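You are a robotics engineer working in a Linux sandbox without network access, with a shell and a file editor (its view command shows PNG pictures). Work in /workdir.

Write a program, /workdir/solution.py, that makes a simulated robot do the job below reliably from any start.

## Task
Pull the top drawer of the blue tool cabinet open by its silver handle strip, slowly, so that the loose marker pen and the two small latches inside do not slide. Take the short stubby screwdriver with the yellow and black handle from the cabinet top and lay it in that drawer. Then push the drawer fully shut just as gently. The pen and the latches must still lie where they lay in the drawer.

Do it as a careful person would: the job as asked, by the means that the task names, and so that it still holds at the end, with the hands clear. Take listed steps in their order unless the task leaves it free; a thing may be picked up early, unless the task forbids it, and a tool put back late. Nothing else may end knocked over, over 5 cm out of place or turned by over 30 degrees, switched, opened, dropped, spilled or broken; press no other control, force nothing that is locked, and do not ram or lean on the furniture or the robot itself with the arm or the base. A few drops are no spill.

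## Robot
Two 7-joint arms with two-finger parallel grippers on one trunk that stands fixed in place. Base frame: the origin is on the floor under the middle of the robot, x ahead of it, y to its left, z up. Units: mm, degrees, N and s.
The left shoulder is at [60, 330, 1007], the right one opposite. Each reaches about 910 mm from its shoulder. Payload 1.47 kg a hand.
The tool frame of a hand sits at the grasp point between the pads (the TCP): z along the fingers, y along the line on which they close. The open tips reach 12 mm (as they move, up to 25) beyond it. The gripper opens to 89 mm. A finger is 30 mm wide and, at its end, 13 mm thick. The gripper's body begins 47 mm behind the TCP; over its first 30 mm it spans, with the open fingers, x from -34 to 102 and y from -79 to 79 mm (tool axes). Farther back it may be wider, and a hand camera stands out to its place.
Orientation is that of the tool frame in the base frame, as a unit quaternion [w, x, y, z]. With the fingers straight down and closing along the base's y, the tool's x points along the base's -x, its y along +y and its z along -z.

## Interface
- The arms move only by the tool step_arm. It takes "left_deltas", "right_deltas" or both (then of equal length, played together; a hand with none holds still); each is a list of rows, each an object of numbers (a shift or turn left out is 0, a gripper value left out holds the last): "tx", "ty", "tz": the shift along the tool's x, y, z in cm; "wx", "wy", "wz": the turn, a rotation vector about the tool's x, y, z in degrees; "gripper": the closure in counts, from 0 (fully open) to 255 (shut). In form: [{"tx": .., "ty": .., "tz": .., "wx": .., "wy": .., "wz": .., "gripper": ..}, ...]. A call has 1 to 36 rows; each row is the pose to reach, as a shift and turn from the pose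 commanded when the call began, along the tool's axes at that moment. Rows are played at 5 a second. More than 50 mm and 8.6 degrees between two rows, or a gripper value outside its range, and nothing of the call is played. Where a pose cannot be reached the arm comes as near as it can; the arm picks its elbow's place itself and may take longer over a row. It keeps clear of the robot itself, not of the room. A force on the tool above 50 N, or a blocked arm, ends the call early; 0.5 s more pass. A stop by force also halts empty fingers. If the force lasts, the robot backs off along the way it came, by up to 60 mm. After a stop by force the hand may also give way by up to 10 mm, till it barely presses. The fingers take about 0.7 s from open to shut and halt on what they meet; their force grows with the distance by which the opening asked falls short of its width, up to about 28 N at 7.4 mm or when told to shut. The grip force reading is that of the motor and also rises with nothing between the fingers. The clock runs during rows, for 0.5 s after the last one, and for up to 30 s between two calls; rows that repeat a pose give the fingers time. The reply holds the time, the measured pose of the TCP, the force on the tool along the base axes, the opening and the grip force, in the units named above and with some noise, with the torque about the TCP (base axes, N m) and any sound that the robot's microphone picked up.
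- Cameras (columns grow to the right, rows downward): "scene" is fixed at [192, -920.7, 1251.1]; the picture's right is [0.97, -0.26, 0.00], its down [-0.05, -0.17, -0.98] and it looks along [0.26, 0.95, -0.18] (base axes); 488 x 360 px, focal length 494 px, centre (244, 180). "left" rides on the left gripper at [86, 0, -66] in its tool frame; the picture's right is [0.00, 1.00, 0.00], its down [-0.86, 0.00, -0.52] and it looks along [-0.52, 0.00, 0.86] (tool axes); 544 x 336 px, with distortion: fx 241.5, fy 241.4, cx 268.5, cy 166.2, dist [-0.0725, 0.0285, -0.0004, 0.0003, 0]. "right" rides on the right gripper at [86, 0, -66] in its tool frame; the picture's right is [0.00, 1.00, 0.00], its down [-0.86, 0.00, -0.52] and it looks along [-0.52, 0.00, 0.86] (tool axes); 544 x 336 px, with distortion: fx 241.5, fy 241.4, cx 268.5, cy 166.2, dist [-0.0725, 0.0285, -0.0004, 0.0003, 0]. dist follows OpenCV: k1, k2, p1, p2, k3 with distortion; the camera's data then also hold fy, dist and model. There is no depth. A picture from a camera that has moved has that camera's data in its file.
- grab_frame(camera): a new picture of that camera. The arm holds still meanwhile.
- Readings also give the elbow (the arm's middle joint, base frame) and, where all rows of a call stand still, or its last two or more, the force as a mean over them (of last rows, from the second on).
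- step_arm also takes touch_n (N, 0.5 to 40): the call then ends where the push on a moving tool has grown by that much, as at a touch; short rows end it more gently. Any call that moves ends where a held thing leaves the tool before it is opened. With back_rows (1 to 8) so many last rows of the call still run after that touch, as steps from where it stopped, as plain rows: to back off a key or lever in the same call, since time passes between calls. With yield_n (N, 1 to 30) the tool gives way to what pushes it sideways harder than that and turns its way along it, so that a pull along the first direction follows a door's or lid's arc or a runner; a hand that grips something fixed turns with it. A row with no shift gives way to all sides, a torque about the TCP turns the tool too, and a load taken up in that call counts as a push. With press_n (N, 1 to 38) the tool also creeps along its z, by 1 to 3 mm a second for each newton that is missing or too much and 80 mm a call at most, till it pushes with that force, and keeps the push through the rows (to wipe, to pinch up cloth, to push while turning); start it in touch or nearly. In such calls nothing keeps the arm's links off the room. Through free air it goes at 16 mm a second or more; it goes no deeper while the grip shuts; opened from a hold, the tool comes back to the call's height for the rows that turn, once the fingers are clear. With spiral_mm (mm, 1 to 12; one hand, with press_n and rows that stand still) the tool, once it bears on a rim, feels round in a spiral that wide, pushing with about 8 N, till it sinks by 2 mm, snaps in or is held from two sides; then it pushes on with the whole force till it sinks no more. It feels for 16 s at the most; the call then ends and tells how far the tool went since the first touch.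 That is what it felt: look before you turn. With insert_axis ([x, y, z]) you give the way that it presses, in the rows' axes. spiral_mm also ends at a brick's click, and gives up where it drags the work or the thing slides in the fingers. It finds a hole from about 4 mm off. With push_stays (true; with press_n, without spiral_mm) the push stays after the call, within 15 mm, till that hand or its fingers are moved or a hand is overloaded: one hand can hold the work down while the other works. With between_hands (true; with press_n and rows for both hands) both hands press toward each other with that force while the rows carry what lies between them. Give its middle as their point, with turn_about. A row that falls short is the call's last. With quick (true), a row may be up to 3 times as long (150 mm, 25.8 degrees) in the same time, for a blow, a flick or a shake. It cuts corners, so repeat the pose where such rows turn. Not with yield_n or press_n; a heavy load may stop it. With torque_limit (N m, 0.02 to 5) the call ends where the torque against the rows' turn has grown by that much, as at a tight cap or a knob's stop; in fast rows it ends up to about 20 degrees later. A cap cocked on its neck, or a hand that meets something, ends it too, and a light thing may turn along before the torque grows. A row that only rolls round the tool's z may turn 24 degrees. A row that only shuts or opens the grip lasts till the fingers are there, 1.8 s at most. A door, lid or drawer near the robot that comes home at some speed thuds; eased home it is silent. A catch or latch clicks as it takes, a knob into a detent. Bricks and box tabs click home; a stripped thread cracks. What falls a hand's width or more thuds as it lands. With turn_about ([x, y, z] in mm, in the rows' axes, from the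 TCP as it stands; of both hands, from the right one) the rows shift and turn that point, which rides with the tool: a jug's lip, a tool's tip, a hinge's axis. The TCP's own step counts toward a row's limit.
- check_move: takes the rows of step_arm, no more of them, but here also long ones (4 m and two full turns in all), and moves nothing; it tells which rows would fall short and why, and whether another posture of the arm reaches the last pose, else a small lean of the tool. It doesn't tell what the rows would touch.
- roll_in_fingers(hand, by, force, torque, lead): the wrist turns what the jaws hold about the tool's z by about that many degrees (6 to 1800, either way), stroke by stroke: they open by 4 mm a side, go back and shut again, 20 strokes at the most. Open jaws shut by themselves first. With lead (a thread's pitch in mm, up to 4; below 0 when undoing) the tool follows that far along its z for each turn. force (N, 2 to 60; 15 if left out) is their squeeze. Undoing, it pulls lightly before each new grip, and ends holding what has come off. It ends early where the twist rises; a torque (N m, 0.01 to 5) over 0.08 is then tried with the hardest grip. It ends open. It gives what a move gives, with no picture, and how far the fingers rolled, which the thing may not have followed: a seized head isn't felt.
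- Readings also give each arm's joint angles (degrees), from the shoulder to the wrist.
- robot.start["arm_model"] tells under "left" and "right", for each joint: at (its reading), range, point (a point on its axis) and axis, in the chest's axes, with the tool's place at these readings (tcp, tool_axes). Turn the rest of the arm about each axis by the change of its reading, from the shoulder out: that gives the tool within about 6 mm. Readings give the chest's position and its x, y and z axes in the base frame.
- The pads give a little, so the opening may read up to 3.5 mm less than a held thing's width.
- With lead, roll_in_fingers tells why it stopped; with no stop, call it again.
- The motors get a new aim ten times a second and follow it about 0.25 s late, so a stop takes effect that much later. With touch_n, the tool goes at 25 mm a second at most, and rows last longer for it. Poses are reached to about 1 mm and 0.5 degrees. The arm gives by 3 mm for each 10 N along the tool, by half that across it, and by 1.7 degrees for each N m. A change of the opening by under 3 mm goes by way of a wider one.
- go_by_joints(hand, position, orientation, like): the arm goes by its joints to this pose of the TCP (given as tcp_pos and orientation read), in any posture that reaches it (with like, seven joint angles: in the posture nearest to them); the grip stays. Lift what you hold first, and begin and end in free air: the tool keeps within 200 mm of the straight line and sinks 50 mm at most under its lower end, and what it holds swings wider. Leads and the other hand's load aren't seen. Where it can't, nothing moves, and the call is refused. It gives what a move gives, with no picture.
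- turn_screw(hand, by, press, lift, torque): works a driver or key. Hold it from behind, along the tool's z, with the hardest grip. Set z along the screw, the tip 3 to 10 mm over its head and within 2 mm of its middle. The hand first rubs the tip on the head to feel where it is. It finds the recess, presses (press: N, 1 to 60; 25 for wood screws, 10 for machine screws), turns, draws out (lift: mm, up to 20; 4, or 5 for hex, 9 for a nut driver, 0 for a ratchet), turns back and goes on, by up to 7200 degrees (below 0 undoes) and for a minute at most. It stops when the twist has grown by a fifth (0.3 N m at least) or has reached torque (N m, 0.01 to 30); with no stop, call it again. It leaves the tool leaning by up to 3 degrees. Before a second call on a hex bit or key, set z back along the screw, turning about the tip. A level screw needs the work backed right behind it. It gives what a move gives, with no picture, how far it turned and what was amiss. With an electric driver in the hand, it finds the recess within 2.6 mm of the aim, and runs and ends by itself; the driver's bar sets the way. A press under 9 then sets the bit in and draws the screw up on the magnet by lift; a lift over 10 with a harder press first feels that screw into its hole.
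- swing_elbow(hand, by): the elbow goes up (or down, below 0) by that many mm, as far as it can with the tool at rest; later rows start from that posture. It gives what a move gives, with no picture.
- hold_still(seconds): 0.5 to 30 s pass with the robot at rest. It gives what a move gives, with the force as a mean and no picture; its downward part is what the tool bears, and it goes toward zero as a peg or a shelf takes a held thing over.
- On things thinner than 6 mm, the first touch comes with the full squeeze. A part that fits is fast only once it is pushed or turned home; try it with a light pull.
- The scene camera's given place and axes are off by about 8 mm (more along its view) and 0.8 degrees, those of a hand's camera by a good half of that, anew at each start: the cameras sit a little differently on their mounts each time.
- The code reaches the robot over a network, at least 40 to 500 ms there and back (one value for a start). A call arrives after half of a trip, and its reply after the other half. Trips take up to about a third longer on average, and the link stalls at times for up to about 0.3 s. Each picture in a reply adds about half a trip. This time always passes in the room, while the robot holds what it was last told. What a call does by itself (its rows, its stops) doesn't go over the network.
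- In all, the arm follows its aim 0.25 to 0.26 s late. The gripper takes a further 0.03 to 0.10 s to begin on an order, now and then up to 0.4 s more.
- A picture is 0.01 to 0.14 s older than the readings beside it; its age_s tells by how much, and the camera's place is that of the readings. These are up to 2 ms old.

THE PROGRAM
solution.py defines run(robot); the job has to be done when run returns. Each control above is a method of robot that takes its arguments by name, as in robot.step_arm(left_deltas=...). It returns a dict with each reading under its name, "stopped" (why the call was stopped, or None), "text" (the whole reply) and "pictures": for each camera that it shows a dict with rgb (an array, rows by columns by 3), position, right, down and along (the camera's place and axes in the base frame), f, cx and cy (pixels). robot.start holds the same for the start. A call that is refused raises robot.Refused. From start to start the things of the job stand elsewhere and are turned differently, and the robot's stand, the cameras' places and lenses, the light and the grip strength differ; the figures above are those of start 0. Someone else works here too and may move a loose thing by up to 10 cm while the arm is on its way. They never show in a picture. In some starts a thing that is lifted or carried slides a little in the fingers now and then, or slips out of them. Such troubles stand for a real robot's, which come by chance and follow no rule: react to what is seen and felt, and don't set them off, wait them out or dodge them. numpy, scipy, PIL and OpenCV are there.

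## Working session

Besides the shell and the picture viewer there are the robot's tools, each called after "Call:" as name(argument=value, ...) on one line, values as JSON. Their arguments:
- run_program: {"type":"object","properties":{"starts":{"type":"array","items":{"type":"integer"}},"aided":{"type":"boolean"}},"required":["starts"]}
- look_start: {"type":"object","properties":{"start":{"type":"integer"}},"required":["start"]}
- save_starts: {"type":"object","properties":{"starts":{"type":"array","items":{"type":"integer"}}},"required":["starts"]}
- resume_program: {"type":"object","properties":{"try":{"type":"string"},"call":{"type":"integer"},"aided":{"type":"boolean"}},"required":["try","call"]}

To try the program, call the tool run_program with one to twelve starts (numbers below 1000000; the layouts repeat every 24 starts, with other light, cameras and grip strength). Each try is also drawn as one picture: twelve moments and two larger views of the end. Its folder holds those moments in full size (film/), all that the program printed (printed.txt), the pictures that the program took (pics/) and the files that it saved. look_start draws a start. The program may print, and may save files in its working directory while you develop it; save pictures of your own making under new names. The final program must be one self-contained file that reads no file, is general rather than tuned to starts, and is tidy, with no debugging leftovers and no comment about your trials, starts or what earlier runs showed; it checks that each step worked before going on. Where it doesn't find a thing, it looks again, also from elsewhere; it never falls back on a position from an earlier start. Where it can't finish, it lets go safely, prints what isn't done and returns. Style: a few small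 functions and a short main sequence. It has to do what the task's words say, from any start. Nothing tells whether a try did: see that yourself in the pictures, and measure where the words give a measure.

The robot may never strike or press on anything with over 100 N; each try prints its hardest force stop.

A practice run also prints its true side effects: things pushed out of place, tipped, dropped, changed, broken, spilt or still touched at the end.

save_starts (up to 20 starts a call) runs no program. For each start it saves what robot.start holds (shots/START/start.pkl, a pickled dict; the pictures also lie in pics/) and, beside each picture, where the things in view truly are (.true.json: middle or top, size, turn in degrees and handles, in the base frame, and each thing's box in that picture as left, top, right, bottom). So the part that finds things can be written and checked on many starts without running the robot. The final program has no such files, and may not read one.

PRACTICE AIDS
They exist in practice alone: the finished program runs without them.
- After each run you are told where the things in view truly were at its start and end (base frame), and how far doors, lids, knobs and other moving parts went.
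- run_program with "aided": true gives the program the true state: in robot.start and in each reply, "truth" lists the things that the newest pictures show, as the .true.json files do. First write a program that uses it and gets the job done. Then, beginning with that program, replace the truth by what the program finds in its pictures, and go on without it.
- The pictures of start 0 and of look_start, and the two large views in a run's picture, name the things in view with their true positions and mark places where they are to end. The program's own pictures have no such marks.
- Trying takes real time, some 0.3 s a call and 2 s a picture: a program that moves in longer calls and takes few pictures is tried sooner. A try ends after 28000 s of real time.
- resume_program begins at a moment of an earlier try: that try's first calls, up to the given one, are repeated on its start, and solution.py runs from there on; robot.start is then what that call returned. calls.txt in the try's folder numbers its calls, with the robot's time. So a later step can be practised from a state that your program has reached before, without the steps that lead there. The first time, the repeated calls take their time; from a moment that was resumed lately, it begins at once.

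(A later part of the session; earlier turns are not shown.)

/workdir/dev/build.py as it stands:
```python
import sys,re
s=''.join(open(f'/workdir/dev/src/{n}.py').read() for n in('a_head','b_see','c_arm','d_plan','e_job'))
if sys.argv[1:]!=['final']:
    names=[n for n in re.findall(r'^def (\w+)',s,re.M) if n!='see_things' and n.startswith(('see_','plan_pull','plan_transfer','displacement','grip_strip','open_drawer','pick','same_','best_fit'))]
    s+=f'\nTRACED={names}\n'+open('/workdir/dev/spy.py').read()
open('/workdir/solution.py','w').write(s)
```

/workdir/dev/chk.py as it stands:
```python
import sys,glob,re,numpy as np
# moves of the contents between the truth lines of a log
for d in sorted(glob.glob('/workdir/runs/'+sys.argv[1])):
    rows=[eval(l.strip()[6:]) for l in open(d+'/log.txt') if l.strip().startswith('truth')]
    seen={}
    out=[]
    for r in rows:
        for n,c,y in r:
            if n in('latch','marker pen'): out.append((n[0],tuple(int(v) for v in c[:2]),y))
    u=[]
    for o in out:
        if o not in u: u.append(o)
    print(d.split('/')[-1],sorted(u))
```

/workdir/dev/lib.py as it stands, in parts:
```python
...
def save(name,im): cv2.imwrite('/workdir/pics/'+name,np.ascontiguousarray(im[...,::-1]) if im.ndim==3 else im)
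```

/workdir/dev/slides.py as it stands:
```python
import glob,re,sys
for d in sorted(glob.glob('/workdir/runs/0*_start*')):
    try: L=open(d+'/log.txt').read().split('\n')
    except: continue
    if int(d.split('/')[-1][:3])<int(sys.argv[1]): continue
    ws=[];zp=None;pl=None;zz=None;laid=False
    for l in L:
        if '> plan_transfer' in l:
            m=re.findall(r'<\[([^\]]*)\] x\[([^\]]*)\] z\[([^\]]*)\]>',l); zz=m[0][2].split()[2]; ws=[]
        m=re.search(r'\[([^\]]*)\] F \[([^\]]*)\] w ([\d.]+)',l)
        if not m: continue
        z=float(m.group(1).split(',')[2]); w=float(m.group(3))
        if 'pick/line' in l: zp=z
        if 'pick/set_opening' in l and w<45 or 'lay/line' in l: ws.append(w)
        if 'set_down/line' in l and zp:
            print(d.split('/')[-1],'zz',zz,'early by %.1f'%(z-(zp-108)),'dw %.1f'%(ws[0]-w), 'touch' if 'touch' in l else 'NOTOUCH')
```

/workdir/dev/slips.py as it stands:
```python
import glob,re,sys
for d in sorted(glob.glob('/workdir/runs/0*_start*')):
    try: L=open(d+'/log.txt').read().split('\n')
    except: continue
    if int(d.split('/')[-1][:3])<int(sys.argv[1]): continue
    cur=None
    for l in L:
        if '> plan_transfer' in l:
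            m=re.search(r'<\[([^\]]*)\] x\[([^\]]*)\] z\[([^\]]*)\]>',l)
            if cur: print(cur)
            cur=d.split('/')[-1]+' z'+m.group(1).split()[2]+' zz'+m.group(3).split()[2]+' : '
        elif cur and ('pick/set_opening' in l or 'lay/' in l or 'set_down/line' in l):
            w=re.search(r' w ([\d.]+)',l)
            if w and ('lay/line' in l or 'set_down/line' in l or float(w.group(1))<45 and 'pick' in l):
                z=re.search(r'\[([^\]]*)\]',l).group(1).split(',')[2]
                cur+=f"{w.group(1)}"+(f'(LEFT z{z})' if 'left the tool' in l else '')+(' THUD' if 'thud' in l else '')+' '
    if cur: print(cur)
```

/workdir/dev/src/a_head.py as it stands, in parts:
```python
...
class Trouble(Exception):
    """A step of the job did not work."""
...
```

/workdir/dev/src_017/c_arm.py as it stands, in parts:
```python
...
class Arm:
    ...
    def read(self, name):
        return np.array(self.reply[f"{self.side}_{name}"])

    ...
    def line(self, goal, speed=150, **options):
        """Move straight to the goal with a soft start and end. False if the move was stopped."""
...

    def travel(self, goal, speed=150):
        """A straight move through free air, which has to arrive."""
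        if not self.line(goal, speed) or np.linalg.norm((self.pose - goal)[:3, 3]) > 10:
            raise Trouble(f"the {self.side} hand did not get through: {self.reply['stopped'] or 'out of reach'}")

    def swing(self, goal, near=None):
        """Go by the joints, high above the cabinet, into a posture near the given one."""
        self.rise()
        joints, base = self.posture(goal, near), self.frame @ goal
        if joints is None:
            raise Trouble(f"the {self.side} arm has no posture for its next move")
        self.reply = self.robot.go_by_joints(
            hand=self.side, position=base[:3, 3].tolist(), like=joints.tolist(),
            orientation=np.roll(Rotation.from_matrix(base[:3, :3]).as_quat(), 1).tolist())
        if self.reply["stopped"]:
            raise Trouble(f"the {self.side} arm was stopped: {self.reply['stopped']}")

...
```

```bash
cd /workdir; for s in 8 18 36 54 17 57; do echo == $s; grep "DIAG\|plan_tr" runs/019_start$s/log.txt | cut -c1-150; done; tail -22 runs/019_start54/log.txt | grep -v truth | cut -c1-220; cd dev; python3 build.py
```

```text
== 8
   > plan_transfer (left, [  5.7  33.   -0.   58.1  38.   75.  -73.2], <[240.1  78.7 990.6] x[ 22. -73.  64.] z[ 19. -62. -77.]>, 58, <[-88.6 -36.4 88
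   > plan_transfer (left, [  3.4  39.8   0.8  43.1  26.5  83.9 -64.4], <[247.8 162.9 990.9] x[ 32. -80.  50.] z[ 19. -46. -87.]>, 82, <[-137.5  149.1 
   DIAG level [-21.7   1.7 -15.6] yaw 178 w 36.0 t 136.2 z 993.0
   DIAG level [-21.6   1.6 -16.1] yaw 178 w 36.0 t 139.0 z 1040.0
   DIAG level [-22.1   2.  -16.2] yaw 177 w 36.0 t 141.9 z 1039.0
   DIAG level [-22.3   1.7 -16.3] yaw 177 w 36.0 t 144.9 z 1040.0
   DIAG level [-22.    0.9 -16.4] yaw 177 w 36.0 t 147.8 z 1039.0
   DIAG level [-21.7   1.6 -15.6] yaw 178 w 36.0 t 150.7 z 1041.0
   DIAG level [-21.6   1.1 -16.5] yaw 178 w 36.0 t 153.6 z 1040.0
   DIAG level [-21.5   0.9 -16.8] yaw 178 w 36.0 t 156.6 z 1042.0
   DIAG level [-22.4   1.2 -16.6] yaw 178 w 36.0 t 159.5 z 1039.0
   DIAG level [-22.1   1.9 -16.4] yaw 178 w 36.0 t 162.5 z 1039.0
== 18
   > plan_transfer (right, [ 41.6  36.1  -0.2  56.4 -49.8  81.5  86.2], <[ 230.6 -119.6  989.5] x[ 49. -41.  77.] z[ 59. -49. -64.]>, 68, <[-98.4 151.
   DIAG level [-38.5  -0.9 -13.9] yaw -179 w 35.5 t 112.6 z 990.0
   DIAG level [-38.6  -0.5 -13. ] yaw -179 w 35.5 t 115.1 z 1039.0
   DIAG level [-38.4  -0.5 -14. ] yaw -179 w 35.5 t 117.8 z 1041.0
   DIAG level [-38.8  -1.  -13.3] yaw -179 w 35.5 t 120.6 z 1040.0
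   DIAG level [-38.9  -0.8 -12.9] yaw -179 w 35.5 t 123.3 z 1039.0
   DIAG level [-38.4  -0.9 -13.4] yaw -179 w 35.5 t 126.1 z 1039.0
   DIAG level [-38.6  -0.2 -13.7] yaw -179 w 35.5 t 128.9 z 1042.0
   DIAG level [-38.2  -0.8 -13. ] yaw -179 w 35.5 t 131.6 z 1040.0
   DIAG level [-38.8  -0.4 -13.3] yaw -179 w 35.5 t 134.3 z 1039.0
   DIAG level [-38.7  -0.9 -13. ] yaw -179 w 35.5 t 137.0 z 1040.0
== 36
   > plan_transfer (right, [ 12.9  18.2  -0.3  87.6  43.8  37.9 -60.3], <[326.3 -35.9 989.5] x[44. 46. 77.] z[ 53.  55. -64.]>, 68, <[-84.   22.  881.
   DIAG level [ 18.9  -0.5 -12.5] yaw -1 w 36.2 t 108.0 z 990.0
   DIAG level [ 18.    0.1 -12.8] yaw -1 w 36.2 t 109.9 z 1039.0
   DIAG level [ 18.5   0.3 -13.3] yaw -1 w 36.2 t 112.0 z 1042.0
   DIAG level [ 17.9  -0.3 -13.4] yaw -1 w 36.2 t 114.0 z 1039.0
   DIAG level [ 18.2  -0.3 -13.2] yaw -1 w 36.2 t 116.2 z 1040.0
   DIAG level [ 18.   -0.  -13.5] yaw -1 w 36.2 t 118.2 z 1040.0
   DIAG level [ 18.3   0.2 -12.3] yaw -1 w 36.2 t 120.3 z 1040.0
   DIAG level [ 18.5  -0.1 -12.8] yaw -1 w 36.2 t 122.3 z 1041.0
   DIAG level [ 17.5  -0.1 -12.7] yaw -1 w 36.2 t 124.4 z 1039.0
   DIAG level [ 18.1  -0.3 -12.7] yaw -1 w 36.2 t 126.4 z 1041.0
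== 54
   > plan_transfer (left, [ 16.9  26.7  -0.5  64.6  25.8  72.3 -59.7], <[180.5  34.  990.9] x[ 27. -82.  50.] z[ 16. -47. -87.]>, 68, <[-106.8   38.5 
   DIAG level [ 17.5  -1.9 -13.5] yaw -4 w 36.2 t 108.7 z 990.0
   DIAG level [ 15.6  -3.3 -62.4] yaw -2 w 0.0 t 111.1 z 1038.0
   DIAG lost
   > plan_transfer (left, [ 16.8  30.6  -0.2  58.6  25.8  74.9 -60.2], <[185.8  25.  990.9] x[ 24. -83.  50.] z[ 14. -48. -87.]>, 68, <[-106.6   22.5 
   DIAG level [ 20.1  -3.4 -15.3] yaw -6 w 36.5 t 142.7 z 991.0
   DIAG level [ 52.1  13.  -62.6] yaw 12 w 0.3 t 145.5 z 1040.0
   DIAG lost
   > plan_transfer (left, [ 17.3  18.4  -1.2  77.   25.3  66.7 -57.2], <[164.9  52.8 990.9] x[ 34. -80.  50.] z[ 20. -46. -87.]>, 68, <[-86.4  21.1 88
   DIAG level [ 19.3   1.1 -14.2] yaw 1 w 36.3 t 176.6 z 991.0
   DIAG level [ 32.   15.8 -70.1] yaw -15 w 0.0 t 178.8 z 1040.0
   DIAG lost
== 17
   > plan_transfer (right, [ 11.4  30.7   0.   49.5  -0.   99.8 -65.2], <[ 128.4 -165.1  986.6] x[23. 97.  0.] z[   0.   -0. -100.]>, 68, <[-106.    -
   DIAG level [-28.9  -1.8 -10.5] yaw -177 w 35.7 t 106.6 z 988.0
   DIAG level [-28.7  -2.3 -11. ] yaw -177 w 35.7 t 108.8 z 1039.0
   DIAG level [-28.6  -1.6 -10.6] yaw -177 w 35.7 t 111.3 z 1042.0
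   DIAG level [-28.3  -1.8 -11.1] yaw -177 w 35.7 t 113.8 z 1039.0
   DIAG level [-28.6  -1.7 -11.1] yaw -177 w 35.7 t 116.2 z 1040.0
   DIAG level [-28.6  -1.5 -10.9] yaw -177 w 35.7 t 118.7 z 1040.0
   DIAG level [-29.   -1.3 -10.7] yaw -177 w 35.7 t 121.1 z 1040.0
   DIAG level [-28.7  -1.9 -10.6] yaw -177 w 35.7 t 123.6 z 1040.0
   DIAG level [-28.4  -1.4 -11. ] yaw -177 w 35.7 t 126.0 z 1041.0
   DIAG level [-28.5  -1.5 -10.3] yaw -177 w 35.7 t 128.5 z 1039.0
== 57
   > plan_transfer (left, [28.5 18.7  0.4 70.1 -6.4 83.5 39.2], <[ 99.3  69.7 988.9] x[97. 17. 17.] z[ 17.   3. -98.]>, 68, <[-106.8   13.9  880.9] x[
   DIAG level [-22.4   3.6 -11.3] yaw 172 w 37.1 t 106.3 z 988.0
   DIAG level [-22.9   4.4 -12.1] yaw 172 w 37.1 t 108.4 z 1040.0
   DIAG level [-22.5   3.4 -11.5] yaw 173 w 37.1 t 110.6 z 1040.0
   DIAG level [-22.2   3.8 -11.6] yaw 173 w 37.1 t 112.9 z 1039.0
   DIAG level [-22.3   3.1 -11.6] yaw 174 w 36.4 t 115.2 z 1041.0
   DIAG level [-22.7   3.4 -11.4] yaw 174 w 36.4 t 117.4 z 1040.0
   DIAG level [-22.9   3.3 -12. ] yaw 174 w 36.1 t 119.6 z 1039.0
   DIAG level [-22.4   3.3 -11.7] yaw 174 w 36.1 t 121.9 z 1040.0
   DIAG level [-22.6   3.7 -11.8] yaw 174 w 36.1 t 124.1 z 1042.0
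   DIAG level [-22.6   3.5 -12.3] yaw 174 w 36.1 t 126.4 z 1039.0
   > best_fit (<[165.2  47.9   0. ] x[-40.  92.   0.] z[  0.   0. 100.]>, 0.8782790296065438) 0.3s
   > see_screwdriver <[165.2  47.9 960. ] x[-40.  92.   0.] z[  0.   0. 100.]> 0.4s
   > displacement <[-2.2  1.1  0. ] x[100.   0.   0.] z[  0.   0. 100.]> 0.4s
66 t166.3 g/pick/set_opening l [668.7, 30.3, 1043.3] F [-0.1, 0.3, -0.3] w 68.1 G 0.2 q [18, 24, 4, 81, 24, 55, -57]  
67 t168.0 pick/travel/line l [670.0, 22.4, 1029.7] F [0.1, -0.3, -0.2] w 68.1 G 0.1 q [20, 25, 1, 82, 26, 54, -58]  
68 t172.1 g/pick/line l [678.1, 2.5, 990.9] F [-0.5, 0.9, 0.0] w 68.1 G 0.1 q [21, 30, 2, 81, 26, 50, -58]  
69 pick/g/displacement/look grab_frame 
   > best_fit (<[164.9  49.9   0. ] x[-42.  91.   0.] z[  0.   0. 100.]>, 0.8442298520714121) 0.4s
   > see_screwdriver <[164.9  49.9 960. ] x[-42.  91.   0.] z[  0.   0. 100.]> 0.6s
   > displacement <[-0.3  2.   0. ] x[100.   0.   0.] z[  0.   0. 100.]> 0.6s
70 t176.6 g/pick/set_opening l [678.4, 2.6, 991.2] F [-0.1, 0.1, 0.0] w 36.3 G 21.9 q [21, 30, 2, 81, 26, 50, -58]  
   > pick True 1.1s
71 run/stow_screwdriver/lay/where grab_frame 
   DIAG level [ 19.3   1.1 -14.2] yaw 1 w 36.3 t 176.6 z 991.0
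72 t178.8 stow_screwdriver/lay/line l [678.9, 1.5, 1040.1] F [0.3, 0.0, -0.3] w 0.0 G 19.3 q [21, 29, 2, 74, 24, 57, -55]  
73 run/stow_screwdriver/lay/where grab_frame 
   DIAG level [ 32.   15.8 -70.1] yaw -15 w 0.0 t 178.8 z 1040.0
   DIAG lost
74 t179.9 rise/travel/line l [679.0, 1.6, 1038.4] F [-0.3, -0.5, -0.6] w 0.0 G 19.5 q [21, 29, 2, 74, 24, 57, -55] STOP stopped in row 1 (left hand): the held thing left the tool; the commanded pose is now the  
```

```bash
cd /workdir/dev; python3 - <<'E'
p='src/c_arm.py'; s=open(p).read()
old=s[s.index('    def travel('):s.index('    def swing(')]
new='''    def travel(self, goal, speed=150):
        """A straight move through free air, which has to arrive; a slip may be reported this late."""
        if not self.line(goal, speed) and "left the tool" in self.reply["stopped"]:
            self.line(goal, speed)
        if self.reply["stopped"] or np.linalg.norm((self.pose - goal)[:3, 3]) > 10:
            raise Trouble(f"the {self.side} hand did not get through: {self.reply['stopped'] or 'out of reach'}")

'''
s=s.replace(old,new); open(p,'w').write(s)
E
python3 build.py; grep -h "left the tool" /workdir/runs/0*/log.txt | grep -o "STOP.*" | sed 's/row [0-9]*/row N/' | sort | uniq -c
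```

```text
      3 STOP stopped in row N (left hand): the held thing left the tool; the commanded pose is now the 
      9 STOP stopped in row N (left hand): the held thing left the tool; the commanded pose is now the  
      2 STOP stopped in row N (left hand): the held thing left the tool; the commanded pose is now the heard: thud
      4 STOP stopped in row N (right hand): the held thing left the tool; the commanded pose is now th 
      4 STOP stopped in row N (right hand): the held thing left the tool; the commanded pose is now the 
```

Call:
run_program(starts=[1,2,15,19,54,1,2,15,19,54], aided=true)

```text
start 1: the program ran to its end; ended at 314 s after 104 calls; force stops 0; side effects: none; picture: runs/020_start1/film.png
truly, at the start (base frame, mm): top tool cabinet drawer middle [646.0, -100.0, 872.0], slid to 0.0 (shut 0.0, open 375.0); stubby screwdriver middle [617.0, -349.0, 976.0], turned 50.0 degrees; hex key middle [617.0, -233.0, 962.0], turned -84.0 degrees
truly, at the end (base frame, mm): top tool cabinet drawer middle [646.0, -100.0, 872.0], slid to -0.0 (shut 0.0, open 375.0); latch middle [632.0, -298.0, 859.0], turned 84.0 degrees; latch middle [816.0, -320.0, 859.0], turned -66.0 degrees; marker pen middle [641.0, 129.0, 861.0], turned 128.0 degrees
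truly, parts that move: top tool cabinet drawer slides from 0 (shut) to 375 (open) mm: 0 at the start, 0 to 237.6 on the way, -0 at the end; second tool cabinet drawer slides from 0 (shut) to 375 (open) mm: 0 at the start, 0 to 0 on the way, 0 at the end; third tool cabinet drawer slides from 0 (shut) to 375 (open) mm: 0 at the start, 0 to 0 on the way, 0 at the end; fourth tool cabinet drawer slides from 0 (shut) to 375 (open) mm: 0 at the start, 0 to 0 on the way, 0 at the end
The screwdriver slipped out of the fingers.
The screwdriver slipped out of the fingers.
Done.

start 2: the program ran to its end; ended at 231 s after 80 calls; force stops 0; side effects: none; picture: runs/020_start2/film.png
truly, at the start (base frame, mm): top tool cabinet drawer middle [696.0, -50.0, 872.0], slid to 0.0 (shut 0.0, open 375.0); stubby screwdriver middle [693.0, -300.0, 976.0], turned 79.0 degrees; hex key middle [667.0, -191.0, 962.0], turned -84.0 degrees
truly, at the end (base frame, mm): top tool cabinet drawer middle [696.0, -50.0, 872.0], slid to 0.0 (shut 0.0, open 375.0); latch middle [673.0, -95.0, 859.0], turned -23.0 degrees; latch middle [625.0, -215.0, 859.0], turned -25.0 degrees; marker pen middle [839.0, 60.0, 861.0], turned -47.0 degrees
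truly, parts that move: top tool cabinet drawer slides from 0 (shut) to 375 (open) mm: 0 at the start, 0 to 238.2 on the way, 0 at the end; second tool cabinet drawer slides from 0 (shut) to 375 (open) mm: 0 at the start, 0 to 0 on the way, 0 at the end; third tool cabinet drawer slides from 0 (shut) to 375 (open) mm: 0 at the start, 0 to 0 on the way, 0 at the end; fourth tool cabinet drawer slides from 0 (shut) to 375 (open) mm: 0 at the start, 0 to 0 on the way, 0 at the end
Done.

start 15: the program ran to its end; ended at 200 s after 72 calls; force stops 0; side effects: none; picture: runs/020_start15/film.png
truly, at the start (base frame, mm): top tool cabinet drawer middle [696.0, 0.0, 872.0], slid to 0.0 (shut 0.0, open 375.0); stubby screwdriver middle [679.0, 94.0, 976.0], turned -17.0 degrees; hex key middle [667.0, -150.0, 962.0], turned -84.0 degrees
truly, at the end (base frame, mm): top tool cabinet drawer middle [696.0, 0.0, 872.0], slid to -0.0 (shut 0.0, open 375.0); stubby screwdriver middle [704.0, 18.0, 869.0], turned -31.0 degrees; latch middle [719.0, -83.0, 859.0], turned 85.0 degrees; latch middle [642.0, -263.0, 859.0], turned -50.0 degrees; marker pen middle [814.0, 105.0, 861.0], turned -1.0 degrees
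truly, parts that move: top tool cabinet drawer slides from 0 (shut) to 375 (open) mm: 0 at the start, 0 to 239.4 on the way, -0 at the end; second tool cabinet drawer slides from 0 (shut) to 375 (open) mm: 0 at the start, 0 to 0 on the way, 0 at the end; third tool cabinet drawer slides from 0 (shut) to 375 (open) mm: 0 at the start, 0 to 0 on the way, 0 at the end; fourth tool cabinet drawer slides from 0 (shut) to 375 (open) mm: 0 at the start, 0 to 0 on the way, 0 at the end
Done.

start 19: the program ran to its end; ended at 266 s after 89 calls; force stops 0; side effects: none; picture: runs/020_start19/film.png
truly, at the start (base frame, mm): top tool cabinet drawer middle [646.0, -50.0, 872.0], slid to 0.0 (shut 0.0, open 375.0); stubby screwdriver middle [647.0, -87.0, 976.0], turned -42.0 degrees; hex key middle [617.0, -224.0, 962.0], turned -84.0 degrees
truly, at the end (base frame, mm): top tool cabinet drawer middle [646.0, -50.0, 872.0], slid to 0.0 (shut 0.0, open 375.0); stubby screwdriver middle [675.0, -26.0, 868.0], turned -95.0 degrees; latch middle [613.0, -89.0, 859.0], turned -73.0 degrees; latch middle [642.0, -193.0, 859.0], turned 136.0 degrees; marker pen middle [642.0, 126.0, 861.0], turned -83.0 degrees
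truly, parts that move: top tool cabinet drawer slides from 0 (shut) to 375 (open) mm: 0 at the start, 0 to 237.9 on the way, 0 at the end; second tool cabinet drawer slides from 0 (shut) to 375 (open) mm: 0 at the start, 0 to 0 on the way, 0 at the end; third tool cabinet drawer slides from 0 (shut) to 375 (open) mm: 0 at the start, 0 to 0 on the way, 0 at the end; fourth tool cabinet drawer slides from 0 (shut) to 375 (open) mm: 0 at the start, 0 to 0 on the way, 0 at the end
The screwdriver slipped out of the fingers.
Done.

start 54: the program ran to its end; ended at 285 s after 106 calls; force stops 0; side effects: none; picture: runs/020_start54/film.png
truly, at the start (base frame, mm): top tool cabinet drawer middle [646.0, -50.0, 872.0], slid to 0.0 (shut 0.0, open 375.0); stubby screwdriver middle [695.0, -5.0, 976.0], turned 109.0 degrees; hex key middle [617.0, -283.0, 962.0], turned -84.0 degrees
truly, at the end (base frame, mm): top tool cabinet drawer middle [646.0, -50.0, 872.0], slid to -0.0 (shut 0.0, open 375.0); stubby screwdriver middle [653.0, 4.0, 862.0], turned 56.0 degrees; latch middle [671.0, -207.0, 859.0], turned -111.0 degrees
truly, parts that move: top tool cabinet drawer slides from 0 (shut) to 375 (open) mm: 0 at the start, 0 to 239.3 on the way, -0 at the end; second tool cabinet drawer slides from 0 (shut) to 375 (open) mm: 0 at the start, 0 to 0 on the way, 0 at the end; third tool cabinet drawer slides from 0 (shut) to 375 (open) mm: 0 at the start, 0 to 0 on the way, 0 at the end; fourth tool cabinet drawer slides from 0 (shut) to 375 (open) mm: 0 at the start, 0 to 0 on the way, 0 at the end
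The screwdriver slipped out of the fingers.
The screwdriver slipped out of the fingers.
Done.
```

```bash
cd /workdir; python3 dev/slips.py 20; python3 dev/slides.py 20; python3 dev/chk.py '020*'; for s in 1 2; do echo == $s; grep "lay/line\|pick/line\|pick/set\|plan_tr\|displacement <\|displacement N\|set_down/line\|screwdriver'" runs/020_start$s/log.txt | sed "s/stow_screwdriver\///; s/q \[.*\] \(STOP\)/\1/; s/.*\(('screwdriver'[^)]*)\).*/      \1/" | uniq | cut -c1-200; done
```

```text
020_start1 z986.6 zz-100. : 35.7 0.0(LEFT z 1040.3) 
020_start1 z986.6 zz-100. : 35.4 0.2(LEFT z 1039.8) 
020_start1 z986.6 zz-100. : 32.8 32.8 32.1 32.1 32.1 32.1 
020_start15 z988.9 zz-98. : 35.6 35.6 35.6 35.6 35.6 35.6 
020_start19 z990.3 zz-94. : 36.2 0.0(LEFT z 1039.9) 
020_start19 z993.4 zz-64. : 41.5 41.5 41.5 41.5 41.5 41.5 
020_start2 z990.3 zz-94. : 
020_start2 z994.8 zz-86. : 37.2 37.2 36.3 35.1 35.1 0.0 
020_start54 z990.9 zz-87. : 36.3 36.3 0.0(LEFT z 1040.4) 
020_start54 z986.6 zz-100. : 35.8 0.0(LEFT z 1041.0) 
020_start54 z997.5 zz-90. : 36.2 36.2 36.2 36.2 36.2 36.2 
020_start1 zz -100. early by 0.9 dw 0.7 NOTOUCH
020_start15 zz -98. early by 0.3 dw 0.0 NOTOUCH
020_start19 zz -64. early by 0.2 dw 0.0 NOTOUCH
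020_start2 zz -86. early by 19.1 dw 37.2 NOTOUCH
020_start54 zz -90. early by 0.0 dw 0.0 NOTOUCH
020_start1 [('l', (394, -298), 84.0), ('l', (578, -320), -66.0), ('m', (403, 129), 128.0)]
020_start15 [('l', (403, -263), -50.0), ('l', (480, -83), 85.0), ('m', (575, 105), -1.0)]
020_start19 [('l', (375, -89), -73.0), ('l', (404, -193), 136.0), ('m', (404, 126), -83.0)]
020_start2 [('l', (387, -215), -25.0), ('l', (434, -95), -23.0), ('m', (601, 60), -47.0)]
020_start54 [('l', (432, -207), -111.0), ('l', (580, -254), -139.0), ('m', (527, 171), -127.0)]
== 1
      ('screwdriver', [617.0, -349.0, 976.0], 50.0)
   > plan_transfer (right, [ -3.7  15.    0.   72.8   0.   92.2 -53.2], <[  86.5 -263.2  986.6] x[65. 76.  0.] z[   0.   -0. -100.]>, 68, <[-117.8  -16.   878.6] x[65. 76.  0.] z[   0.   -0. -100.]>) 
      ('screwdriver', [617.0, -349.0, 976.0], 50.0)
   > displacement <[-0.7 -3.2  0. ] x[100.   0.   0.] z[  0.   0. 100.]> 0.5s
31 t104.4 g/pick/set_opening r [600.7, -365.8, 1046.8] F [-0.3, 0.5, 0.1] w 68.2 G 0.0 q [-2, 12, -2, 88, 0, 79, -53]  
33 t110.9 g/pick/line r [600.8, -368.2, 985.9] F [0.1, 0.1, -0.6] w 68.2 G 0.1 q [-2, 13, -2, 97, 1, 70, -54]  
      ('screwdriver', [617.0, -349.0, 976.0], 50.0)
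   > displacement <[1.4 0.  0. ] x[100.   0.   0.] z[  0.   0. 100.]> 0.5s
35 t115.9 g/pick/set_opening r [600.8, -368.2, 986.0] F [-0.4, 0.5, -0.6] w 35.7 G 25.4 q [-2, 13, -2, 97, 1, 70, -54]  
36 t118.8 lay/line r [601.1, -367.6, 1040.3] F [0.6, 0.2, 0.0] w 0.0 G 20.9 STOP stopped in row 6 (right hand): the held thing left the tool; the commanded pose is now the 
      ('screwdriver', [604.0, -348.0, 976.0], 64.0)
   > plan_transfer (right, [ -4.   13.1   0.   75.4   0.   91.5 -68. ], <[  78.2 -265.5  986.6] x[43. 90.  0.] z[   0.   -0. -100.]>, 68, <[-105.8  -32.   878.6] x[43. 90.  0.] z[   0.   -0. -100.]>) 
      ('screwdriver', [604.0, -348.0, 976.0], 64.0)
   > displacement <[-0.1 -3.6  0. ] x[100.   0.   0.] z[  0.   0. 100.]> 0.5s
46 t143.5 g/pick/set_opening r [592.8, -368.0, 1044.5] F [-0.7, -0.9, -0.4] w 67.8 G 0.0 q [-1, 11, -4, 91, 1, 78, -69]  
48 t150.0 g/pick/line r [593.7, -371.5, 988.1] F [0.3, 0.2, 0.1] w 67.8 G 0.1 q [-1, 12, -4, 99, 1, 70, -69]  
      ('screwdriver', [604.0, -348.0, 976.0], 64.0)
   > displacement <[0.9 0.2 0. ] x[100.   0.   0.] z[  0.   0. 100.]> 0.5s
50 t155.3 g/pick/set_opening r [593.7, -371.5, 988.1] F [-0.6, -0.4, 0.3] w 35.4 G 25.1 q [-1, 12, -4, 99, 1, 70, -69]  
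51 t157.9 lay/line r [593.9, -371.3, 1039.8] F [0.4, 0.5, -0.4] w 0.2 G 21.9 STOP stopped in row 6 (right hand): the held thing left the tool; the commanded pose is now the 
      ('screwdriver', [576.0, -340.0, 974.0], 60.0)
   > plan_transfer (right, [ -2.8   7.    0.   83.3   0.   89.7 -45.1], <[  51.8 -253.5  986.6] x[74. 68.  0.] z[   0.   -0. -100.]>, 50, <[-126.8  -12.   878.6] x[74. 68.  0.] z[   0.   -0. -100.]>) 
      ('screwdriver', [576.0, -340.0, 974.0], 60.0)
   > displacement <[ 0.  -2.1  0. ] x[100.   0.   0.] z[  0.   0. 100.]> 0.5s
61 t182.4 g/pick/set_opening r [565.2, -355.0, 1047.8] F [-0.1, 0.7, 0.1] w 49.8 G 0.1 q [0, 5, -3, 98, 0, 77, -45]  
63 t188.7 g/pick/line r [567.3, -356.8, 986.0] F [0.3, -0.2, -0.2] w 49.8 G 0.0 q [0, 7, -3, 106, 0, 68, -46]  
      ('screwdriver', [576.0, -340.0, 974.0], 60.0)
   > displacement <[-3.2  3.6  0. ] x[100.   0.   0.] z[  0.   0. 100.]> 0.5s
65 t193.2 g/pick/set_opening r [567.4, -357.2, 986.0] F [-0.3, -0.4, 0.5] w 32.8 G 26.2 q [0, 7, -3, 106, 1, 68, -46]  
66 t195.4 lay/line r [567.3, -355.8, 1038.9] F [-0.2, 0.2, 0.4] w 32.8 G 26.5 q [0, 6, -3, 98, 1, 76, -46]  
67 t200.3 lay/line r [586.0, -114.5, 1039.9] F [0.5, -0.6, -0.4] w 32.1 G 23.5 q [16, 18, 8, 82, -2, 80, -18]  
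68 t204.7 lay/line r [388.8, -112.7, 1039.8] F [0.8, 0.3, -0.7] w 32.1 G 24.5 q [20, -17, 12, 122, 4, 75, -12]  
69 t208.0 lay/line r [387.8, -112.4, 914.7] F [0.5, 0.0, -1.0] w 32.1 G 24.2 q [20, -11, 13, 138, 3, 53, -11]  
70 t212.6 lay/set_down/line r [388.0, -112.9, 878.9] F [-0.6, 0.4, 0.9] w 32.1 G 24.0 STOP stopped in row 18 (right hand): the force on the tool changed by as much as was asked; the 
      ('screwdriver', [399.0, -97.0, 866.0], 51.0)
== 2
      ('screwdriver', [693.0, -300.0, 976.0], 79.0)
   > plan_transfer (right, [-12.2  36.    0.2  43.7  20.2  99.7 -86.6], <[ 123.  -275.1  990.3] x[19. 92. 34.] z[  7.  33. -94.]>, 68, <[-106.7   75.6  882.3] x[19. 92. 34.] z[  7.  33. -94.]>) 4.8s
      ('screwdriver', [781.0, -322.0, 977.0], 96.0)
   > displacement None 0.5s
31 t96.3 g/pick/set_opening r [683.8, -346.2, 1046.6] F [1.0, 0.2, -0.6] w 88.6 G 0.0 q [-10, 29, 1, 67, 20, 83, -89]  
      ('screwdriver', [782.0, -322.0, 977.0], 96.0)
   > plan_transfer (right, [ 14.8  39.1  -0.7  44.3 -28.3  85.1  84.2], <[ 222.5 -283.7  994.8] x[ 26. -83.  50.] z[ 30. -42. -86.]>, 82, <[-92.2  60.  886.8] x[83. 26. 50.] z[ 42.  30. -86.]>) 4.7s
      ('screwdriver', [782.0, -322.0, 977.0], 96.0)
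   > displacement <[-5.3  0.1  0. ] x[100.   0.   0.] z[  0.   0. 100.]> 0.4s
38 t112.8 g/pick/set_opening r [769.8, -310.3, 1046.0] F [-0.6, -0.9, 0.0] w 81.8 G 0.0 q [10, 39, -1, 57, -29, 72, 86]  
40 t118.6 g/pick/line r [783.2, -334.1, 995.7] F [0.2, 0.1, -0.3] w 81.8 G 0.0 q [8, 41, -2, 61, -29, 65, 87]  
      ('screwdriver', [782.0, -322.0, 977.0], 96.0)
   > displacement <[-0.5  4.5  0. ] x[100.   0.   0.] z[  0.   0. 100.]> 0.4s
42 t123.1 g/pick/set_opening r [783.1, -334.4, 996.1] F [-0.6, -0.4, 0.2] w 37.2 G 27.4 q [8, 41, -2, 61, -29, 65, 87]  
43 t125.0 lay/line r [781.8, -333.6, 1039.5] F [0.7, -0.4, -0.3] w 37.2 G 27.2 q [9, 42, -2, 53, -28, 72, 84]  
44 t131.6 lay/line r [636.1, 9.2, 1039.4] F [0.2, 0.2, -0.3] w 36.3 G 25.7 q [6, 18, 27, 97, -9, 37, 15]  
45 t135.1 lay/line r [473.9, 10.6, 1039.3] F [-0.4, 0.8, -0.1] w 35.1 G 27.0 q [8, -11, 31, 127, 6, 31, 16]  
46 t138.0 lay/line r [473.7, 10.5, 921.5] F [-0.4, 1.2, -0.7] w 35.1 G 27.4 q [5, 1, 33, 137, -13, 11, 31]  
47 t140.8 lay/set_down/line r [473.6, 10.1, 906.8] F [0.1, 0.5, -0.5] w 0.0 G 22.4 STOP stopped in row 11 (right hand): the force on the tool changed by as much as was asked; the 
      ('screwdriver', [454.0, 29.0, 868.0], -156.0)
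```

```bash
cd /workdir/dev; sed -i 's/^TIP_HEIGHT = 2.5 .*/TIP_HEIGHT = 3                          # of the fingertips over the mat, for a deep grip/' src/a_head.py; python3 build.py final; python3 - <<'E'
import ast,re,collections
s=open('/workdir/solution.py').read(); t=ast.parse(s)
loads=collections.Counter()
for n in ast.walk(t):
    if isinstance(n,ast.Name) and isinstance(n.ctx,ast.Load): loads[n.id]+=1
    if isinstance(n,ast.Attribute): loads[n.attr]+=1
defs=set()
for n in ast.walk(t):
    if isinstance(n,(ast.FunctionDef,ast.ClassDef)): defs.add(n.name)
    if isinstance(n,ast.Name) and isinstance(n.ctx,ast.Store): defs.add(n.id)
    if isinstance(n,ast.alias): defs.add(n.asname or n.name)
print('unused',[d for d in defs if not loads[d]])
for f in ast.walk(t):
    if isinstance(f,ast.FunctionDef):
        used={n.id for n in ast.walk(f) if isinstance(n,ast.Name) and isinstance(n.ctx,ast.Load)}
        st={n.id for n in ast.walk(f) if isinstance(n,ast.Name) and isinstance(n.ctx,ast.Store)}|{a.arg for a in f.args.args}
        if st-used-{'_'}: print(f.name,st-used)
print(max(map(len,s.split('\n'))),len(s.split('\n')))
print([l for l in s.split('\n') if re.search(r'open\(|truth|pickle|start \d|trial',l)])
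E
md5sum /workdir/solution.py
```

```text
unused ['run', '_', '__init__']
116 815
[]
c5090cd94199f11fbb3989e7a3d0aa4d  /workdir/solution.py
```

Call:
run_program(starts=[120,121,122,123,124,125,126,127,128,129,130,131])

```text
start 120: the program ran to its end; ended at 215 s after 73 calls; force stops 0; side effects: none; picture: runs/021_start120/film.png
truly, at the start (base frame, mm): top tool cabinet drawer middle [704.0, 210.0, 872.0], slid to 0.0 (shut 0.0, open 375.0); stubby screwdriver middle [681.0, 159.0, 976.0], turned -58.0 degrees
truly, at the end (base frame, mm): top tool cabinet drawer middle [704.0, 210.0, 872.0], slid to 0.0 (shut 0.0, open 375.0); stubby screwdriver middle [681.0, 263.0, 869.0], turned -17.0 degrees; latch middle [769.0, 136.0, 859.0], turned 49.0 degrees; latch middle [860.0, 18.0, 859.0], turned -177.0 degrees; marker pen middle [636.0, 446.0, 861.0], turned -126.0 degrees
truly, parts that move: top tool cabinet drawer slides from 0 (shut) to 375 (open) mm: 0 at the start, 0 to 239.2 on the way, 0 at the end; second tool cabinet drawer slides from 0 (shut) to 375 (open) mm: 0 at the start, 0 to 0 on the way, 0 at the end; third tool cabinet drawer slides from 0 (shut) to 375 (open) mm: 0 at the start, 0 to 0 on the way, 0 at the end; fourth tool cabinet drawer slides from 0 (shut) to 375 (open) mm: 0 at the start, 0 to 0 on the way, 0 at the end
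Done.

start 121: the program ran to its end; ended at 226 s after 74 calls; force stops 0; side effects: none; picture: runs/021_start121/film.png
truly, at the start (base frame, mm): top tool cabinet drawer middle [646.0, -100.0, 872.0], slid to 0.0 (shut 0.0, open 375.0); stubby screwdriver middle [617.0, -349.0, 976.0], turned 50.0 degrees; hex key middle [617.0, -233.0, 962.0], turned -84.0 degrees
truly, at the end (base frame, mm): top tool cabinet drawer middle [646.0, -100.0, 872.0], slid to 0.0 (shut 0.0, open 375.0); stubby screwdriver middle [652.0, -103.0, 869.0], turned 43.0 degrees; latch middle [632.0, -298.0, 859.0], turned 84.0 degrees; latch middle [816.0, -319.0, 859.0], turned -66.0 degrees; marker pen middle [641.0, 129.0, 861.0], turned 128.0 degrees
truly, parts that move: top tool cabinet drawer slides from 0 (shut) to 375 (open) mm: 0 at the start, 0 to 238.4 on the way, 0 at the end; second tool cabinet drawer slides from 0 (shut) to 375 (open) mm: 0 at the start, 0 to 0 on the way, 0 at the end; third tool cabinet drawer slides from 0 (shut) to 375 (open) mm: 0 at the start, 0 to 0 on the way, 0 at the end; fourth tool cabinet drawer slides from 0 (shut) to 375 (open) mm: 0 at the start, 0 to 0 on the way, 0 at the end
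Done.

start 122: the program ran to its end; ended at 218 s after 73 calls; force stops 0; side effects: none; picture: runs/021_start122/film.png
truly, at the start (base frame, mm): top tool cabinet drawer middle [696.0, -50.0, 872.0], slid to 0.0 (shut 0.0, open 375.0); stubby screwdriver middle [693.0, -300.0, 976.0], turned 79.0 degrees; hex key middle [667.0, -191.0, 962.0], turned -84.0 degrees
truly, at the end (base frame, mm): top tool cabinet drawer middle [696.0, -50.0, 872.0], slid to 0.0 (shut 0.0, open 375.0); latch middle [673.0, -95.0, 859.0], turned -23.0 degrees; latch middle [625.0, -215.0, 859.0], turned -25.0 degrees; marker pen middle [839.0, 60.0, 861.0], turned -47.0 degrees
truly, parts that move: top tool cabinet drawer slides from 0 (shut) to 375 (open) mm: 0 at the start, 0 to 239.3 on the way, 0 at the end; second tool cabinet drawer slides from 0 (shut) to 375 (open) mm: 0 at the start, 0 to 0 on the way, 0 at the end; third tool cabinet drawer slides from 0 (shut) to 375 (open) mm: 0 at the start, 0 to 0 on the way, 0 at the end; fourth tool cabinet drawer slides from 0 (shut) to 375 (open) mm: 0 at the start, 0 to 0 on the way, 0 at the end
Done.

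start 123: the program ran to its end; ended at 237 s after 74 calls; force stops 0; side effects: none; picture: runs/021_start123/film.png
truly, at the start (base frame, mm): top tool cabinet drawer middle [696.0, -50.0, 872.0], slid to 0.0 (shut 0.0, open 375.0); stubby screwdriver middle [688.0, -37.0, 976.0], turned 142.0 degrees; hex key middle [667.0, -265.0, 962.0], turned -84.0 degrees
truly, at the end (base frame, mm): top tool cabinet drawer middle [696.0, -50.0, 872.0], slid to -0.0 (shut 0.0, open 375.0); stubby screwdriver middle [707.0, 111.0, 869.0], turned 138.0 degrees; latch middle [671.0, -144.0, 859.0], turned -120.0 degrees; latch middle [792.0, -230.0, 859.0], turned 73.0 degrees; marker pen middle [826.0, 1.0, 861.0], turned -137.0 degrees
truly, parts that move: top tool cabinet drawer slides from 0 (shut) to 375 (open) mm: 0 at the start, 0 to 238.6 on the way, -0 at the end; second tool cabinet drawer slides from 0 (shut) to 375 (open) mm: 0 at the start, 0 to 0 on the way, 0 at the end; third tool cabinet drawer slides from 0 (shut) to 375 (open) mm: 0 at the start, 0 to 0 on the way, 0 at the end; fourth tool cabinet drawer slides from 0 (shut) to 375 (open) mm: 0 at the start, 0 to 0 on the way, 0 at the end
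Done.

start 124: the program ran to its end; ended at 229 s after 80 calls; force stops 0; side effects: none; picture: runs/021_start124/film.png
truly, at the start (base frame, mm): top tool cabinet drawer middle [696.0, 0.0, 872.0], slid to 0.0 (shut 0.0, open 375.0); stubby screwdriver middle [626.0, 105.0, 976.0], turned 31.0 degrees
truly, at the end (base frame, mm): top tool cabinet drawer middle [696.0, 0.0, 872.0], slid to -0.0 (shut 0.0, open 375.0); stubby screwdriver middle [725.0, 137.0, 869.0], turned 49.0 degrees; latch middle [699.0, -130.0, 859.0], turned -7.0 degrees; marker pen middle [642.0, 43.0, 861.0], turned -60.0 degrees
truly, parts that move: top tool cabinet drawer slides from 0 (shut) to 375 (open) mm: 0 at the start, 0 to 238.4 on the way, -0 at the end; second tool cabinet drawer slides from 0 (shut) to 375 (open) mm: 0 at the start, 0 to 0 on the way, 0 at the end; third tool cabinet drawer slides from 0 (shut) to 375 (open) mm: 0 at the start, 0 to 0 on the way, 0 at the end; fourth tool cabinet drawer slides from 0 (shut) to 375 (open) mm: 0 at the start, 0 to 0 on the way, 0 at the end
Done.

start 125: the program ran to its end; ended at 236 s after 76 calls; force stops 0; side effects: none; picture: runs/021_start125/film.png
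truly, at the start (base frame, mm): top tool cabinet drawer middle [746.0, 50.0, 872.0], slid to 0.0 (shut 0.0, open 375.0); stubby screwdriver middle [845.0, -39.0, 976.0], turned -74.0 degrees; hex key middle [717.0, 38.0, 962.0], turned -84.0 degrees
truly, at the end (base frame, mm): top tool cabinet drawer middle [746.0, 50.0, 872.0], slid to 0.0 (shut 0.0, open 375.0); stubby screwdriver middle [772.0, 35.0, 869.0], turned -93.0 degrees; latch middle [680.0, -107.0, 859.0], turned 97.0 degrees; latch middle [827.0, -162.0, 859.0], turned 84.0 degrees; marker pen middle [959.0, 180.0, 861.0], turned 142.0 degrees
truly, parts that move: top tool cabinet drawer slides from 0 (shut) to 375 (open) mm: 0 at the start, 0 to 239.7 on the way, 0 at the end; second tool cabinet drawer slides from 0 (shut) to 375 (open) mm: 0 at the start, 0 to 0 on the way, 0 at the end; third tool cabinet drawer slides from 0 (shut) to 375 (open) mm: 0 at the start, 0 to 0 on the way, 0 at the end; fourth tool cabinet drawer slides from 0 (shut) to 375 (open) mm: 0 at the start, 0 to 0 on the way, 0 at the end
Done.

start 126: the program ran to its end; ended at 226 s after 74 calls; force stops 0; side effects: none; picture: runs/021_start126/film.png
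truly, at the start (base frame, mm): top tool cabinet drawer middle [646.0, -50.0, 872.0], slid to 0.0 (shut 0.0, open 375.0); stubby screwdriver middle [695.0, -5.0, 976.0], turned 109.0 degrees; hex key middle [617.0, -283.0, 962.0], turned -84.0 degrees; flat screwdriver middle [748.0, -186.0, 975.0], turned -86.0 degrees
truly, at the end (base frame, mm): top tool cabinet drawer middle [646.0, -50.0, 872.0], slid to 0.0 (shut 0.0, open 375.0); stubby screwdriver middle [649.0, -3.0, 869.0], turned 121.0 degrees; latch middle [671.0, -207.0, 859.0], turned -111.0 degrees; latch middle [819.0, -255.0, 859.0], turned -139.0 degrees; marker pen middle [766.0, 171.0, 861.0], turned -127.0 degrees
truly, parts that move: top tool cabinet drawer slides from 0 (shut) to 375 (open) mm: 0 at the start, 0 to 238.5 on the way, 0 at the end; second tool cabinet drawer slides from 0 (shut) to 375 (open) mm: 0 at the start, 0 to 0 on the way, 0 at the end; third tool cabinet drawer slides from 0 (shut) to 375 (open) mm: 0 at the start, 0 to 0 on the way, 0 at the end; fourth tool cabinet drawer slides from 0 (shut) to 375 (open) mm: 0 at the start, 0 to 0 on the way, 0 at the end
Done.

start 127: the program ran to its end; ended at 218 s after 74 calls; force stops 0; side effects: none; picture: runs/021_start127/film.png
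truly, at the start (base frame, mm): top tool cabinet drawer middle [646.0, -50.0, 872.0], slid to 0.0 (shut 0.0, open 375.0); stubby screwdriver middle [583.0, 82.0, 976.0], turned -151.0 degrees; hex key middle [617.0, -74.0, 962.0], turned -84.0 degrees
truly, at the end (base frame, mm): top tool cabinet drawer middle [646.0, -50.0, 872.0], slid to 0.0 (shut 0.0, open 375.0); stubby screwdriver middle [665.0, -9.0, 869.0], turned -165.0 degrees; latch middle [585.0, -119.0, 859.0], turned -70.0 degrees; latch middle [579.0, -279.0, 859.0], turned 46.0 degrees; marker pen middle [731.0, 146.0, 861.0], turned -171.0 degrees
truly, parts that move: top tool cabinet drawer slides from 0 (shut) to 375 (open) mm: 0 at the start, 0 to 237.9 on the way, 0 at the end; second tool cabinet drawer slides from 0 (shut) to 375 (open) mm: 0 at the start, 0 to 0 on the way, 0 at the end; third tool cabinet drawer slides from 0 (shut) to 375 (open) mm: 0 at the start, 0 to 0 on the way, 0 at the end; fourth tool cabinet drawer slides from 0 (shut) to 375 (open) mm: 0 at the start, 0 to 0 on the way, 0 at the end
Done.

start 128: the program ran to its end; ended at 234 s after 80 calls; force stops 0; side effects: none; picture: runs/021_start128/film.png
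truly, at the start (base frame, mm): top tool cabinet drawer middle [646.0, -50.0, 872.0], slid to 0.0 (shut 0.0, open 375.0); stubby screwdriver middle [764.0, 2.0, 976.0], turned -73.0 degrees
truly, at the end (base frame, mm): top tool cabinet drawer middle [646.0, -50.0, 872.0], slid to 0.0 (shut 0.0, open 375.0); stubby screwdriver middle [591.0, 71.0, 869.0], turned -147.0 degrees; latch middle [591.0, -165.0, 859.0], turned -98.0 degrees; latch middle [658.0, -316.0, 859.0], turned -144.0 degrees; marker pen middle [713.0, 38.0, 861.0], turned -101.0 degrees
truly, parts that move: top tool cabinet drawer slides from 0 (shut) to 375 (open) mm: 0 at the start, 0 to 237.8 on the way, 0 at the end; second tool cabinet drawer slides from 0 (shut) to 375 (open) mm: 0 at the start, 0 to 0 on the way, 0 at the end; third tool cabinet drawer slides from 0 (shut) to 375 (open) mm: 0 at the start, 0 to 0 on the way, 0 at the end; fourth tool cabinet drawer slides from 0 (shut) to 375 (open) mm: 0 at the start, 0 to 0 on the way, 0 at the end
Done.

start 129: the program ran to its end; ended at 221 s after 74 calls; force stops 0; side effects: none; picture: runs/021_start129/film.png
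truly, at the start (base frame, mm): top tool cabinet drawer middle [646.0, 0.0, 872.0], slid to 0.0 (shut 0.0, open 375.0); stubby screwdriver middle [640.0, 73.0, 976.0], turned 11.0 degrees; hex key middle [617.0, -103.0, 962.0], turned -84.0 degrees
truly, at the end (base frame, mm): top tool cabinet drawer middle [646.0, 0.0, 872.0], slid to 0.0 (shut 0.0, open 375.0); stubby screwdriver middle [657.0, 199.0, 869.0], turned 39.0 degrees; latch middle [656.0, -127.0, 859.0], turned -110.0 degrees; latch middle [742.0, -190.0, 859.0], turned 99.0 degrees; marker pen middle [810.0, 80.0, 861.0], turned 148.0 degrees
truly, parts that move: top tool cabinet drawer slides from 0 (shut) to 375 (open) mm: 0 at the start, 0 to 238.2 on the way, 0 at the end; second tool cabinet drawer slides from 0 (shut) to 375 (open) mm: 0 at the start, 0 to 0 on the way, 0 at the end; third tool cabinet drawer slides from 0 (shut) to 375 (open) mm: 0 at the start, 0 to 0 on the way, 0 at the end; fourth tool cabinet drawer slides from 0 (shut) to 375 (open) mm: 0 at the start, 0 to 0 on the way, 0 at the end
Done.

start 130: the program ran to its end; ended at 197 s after 68 calls; force stops 0; side effects: none; picture: runs/021_start130/film.png
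truly, at the start (base frame, mm): top tool cabinet drawer middle [646.0, -50.0, 872.0], slid to 0.0 (shut 0.0, open 375.0); stubby screwdriver middle [625.0, -56.0, 976.0], turned 176.0 degrees; hex key middle [617.0, -255.0, 962.0], turned -84.0 degrees
truly, at the end (base frame, mm): top tool cabinet drawer middle [646.0, -50.0, 872.0], slid to 0.0 (shut 0.0, open 375.0); latch middle [576.0, -120.0, 859.0], turned 3.0 degrees; latch middle [580.0, -279.0, 859.0], turned 64.0 degrees; marker pen middle [789.0, 100.0, 861.0], turned 48.0 degrees
truly, parts that move: top tool cabinet drawer slides from 0 (shut) to 375 (open) mm: 0 at the start, 0 to 239.5 on the way, 0 at the end; second tool cabinet drawer slides from 0 (shut) to 375 (open) mm: 0 at the start, 0 to 0 on the way, 0 at the end; third tool cabinet drawer slides from 0 (shut) to 375 (open) mm: 0 at the start, 0 to 0 on the way, 0 at the end; fourth tool cabinet drawer slides from 0 (shut) to 375 (open) mm: 0 at the start, 0 to 0 on the way, 0 at the end
The screwdriver slipped out of the fingers.
Done.

start 131: the program ran to its end; ended at 266 s after 81 calls; force stops 0; side effects: none; picture: runs/021_start131/film.png
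truly, at the start (base frame, mm): top tool cabinet drawer middle [646.0, -50.0, 872.0], slid to 0.0 (shut 0.0, open 375.0); stubby screwdriver middle [577.0, -152.0, 976.0], turned -94.0 degrees; hex key middle [685.0, -110.0, 962.0], turned -84.0 degrees
truly, at the end (base frame, mm): top tool cabinet drawer middle [646.0, -50.0, 872.0], slid to 0.0 (shut 0.0, open 375.0); stubby screwdriver middle [630.0, -225.0, 868.0], turned 0.0 degrees; latch middle [582.0, -117.0, 859.0], turned 35.0 degrees; latch middle [744.0, -168.0, 859.0], turned 36.0 degrees; marker pen middle [608.0, 47.0, 861.0], turned -41.0 degrees
truly, parts that move: top tool cabinet drawer slides from 0 (shut) to 375 (open) mm: 0 at the start, 0 to 239.4 on the way, 0 at the end; second tool cabinet drawer slides from 0 (shut) to 375 (open) mm: 0 at the start, 0 to 0 on the way, 0 at the end; third tool cabinet drawer slides from 0 (shut) to 375 (open) mm: 0 at the start, 0 to 0 on the way, 0 at the end; fourth tool cabinet drawer slides from 0 (shut) to 375 (open) mm: 0 at the start, 0 to 0 on the way, 0 at the end
Done.
```

```bash
cd /workdir; cat > dev/lastpics.py <<'E'
import sys,glob
from PIL import Image, ImageDraw
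ds=sorted(sum([glob.glob('/workdir/runs/'+p) for p in sys.argv[1:]],[]))
n=3; w,h=408,252
W=Image.new('RGB',(n*w,((len(ds)+n-1)//n)*h))
for i,d in enumerate(ds):
    f=sorted(glob.glob(d+'/pics/*.png'))[-1]
    im=Image.open(f).convert('RGB').resize((w,h)); ImageDraw.Draw(im).text((4,4),d.split('/')[-1],fill=(255,255,0))
    W.paste(im,((i%n)*w,(i//n)*h))
W.save('/tmp/m.png')
E
python3 dev/lastpics.py '021*'; sed -n 28,48p runs/021_start130/calls.txt | cut -c1-200
```

```text
28 95.1 s go_by_joints
29 96.7 s step_arm
30 96.7 s grab_frame
31 99.0 s step_arm
32 100.6 s step_arm
33 104.6 s step_arm
34 104.7 s grab_frame
35 108.8 s step_arm
36 110.6 s step_arm
37 113.6 s step_arm
38 117.1 s step_arm
39 118.7 s step_arm
40 120.6 s step_arm
41 122.3 s go_by_joints
42 122.4 s grab_frame
43 125.5 s go_by_joints
44 128.4 s go_by_joints
45 131.6 s step_arm
46 133.4 s step_arm
47 136.0 s step_arm
48 137.6 s step_arm
```

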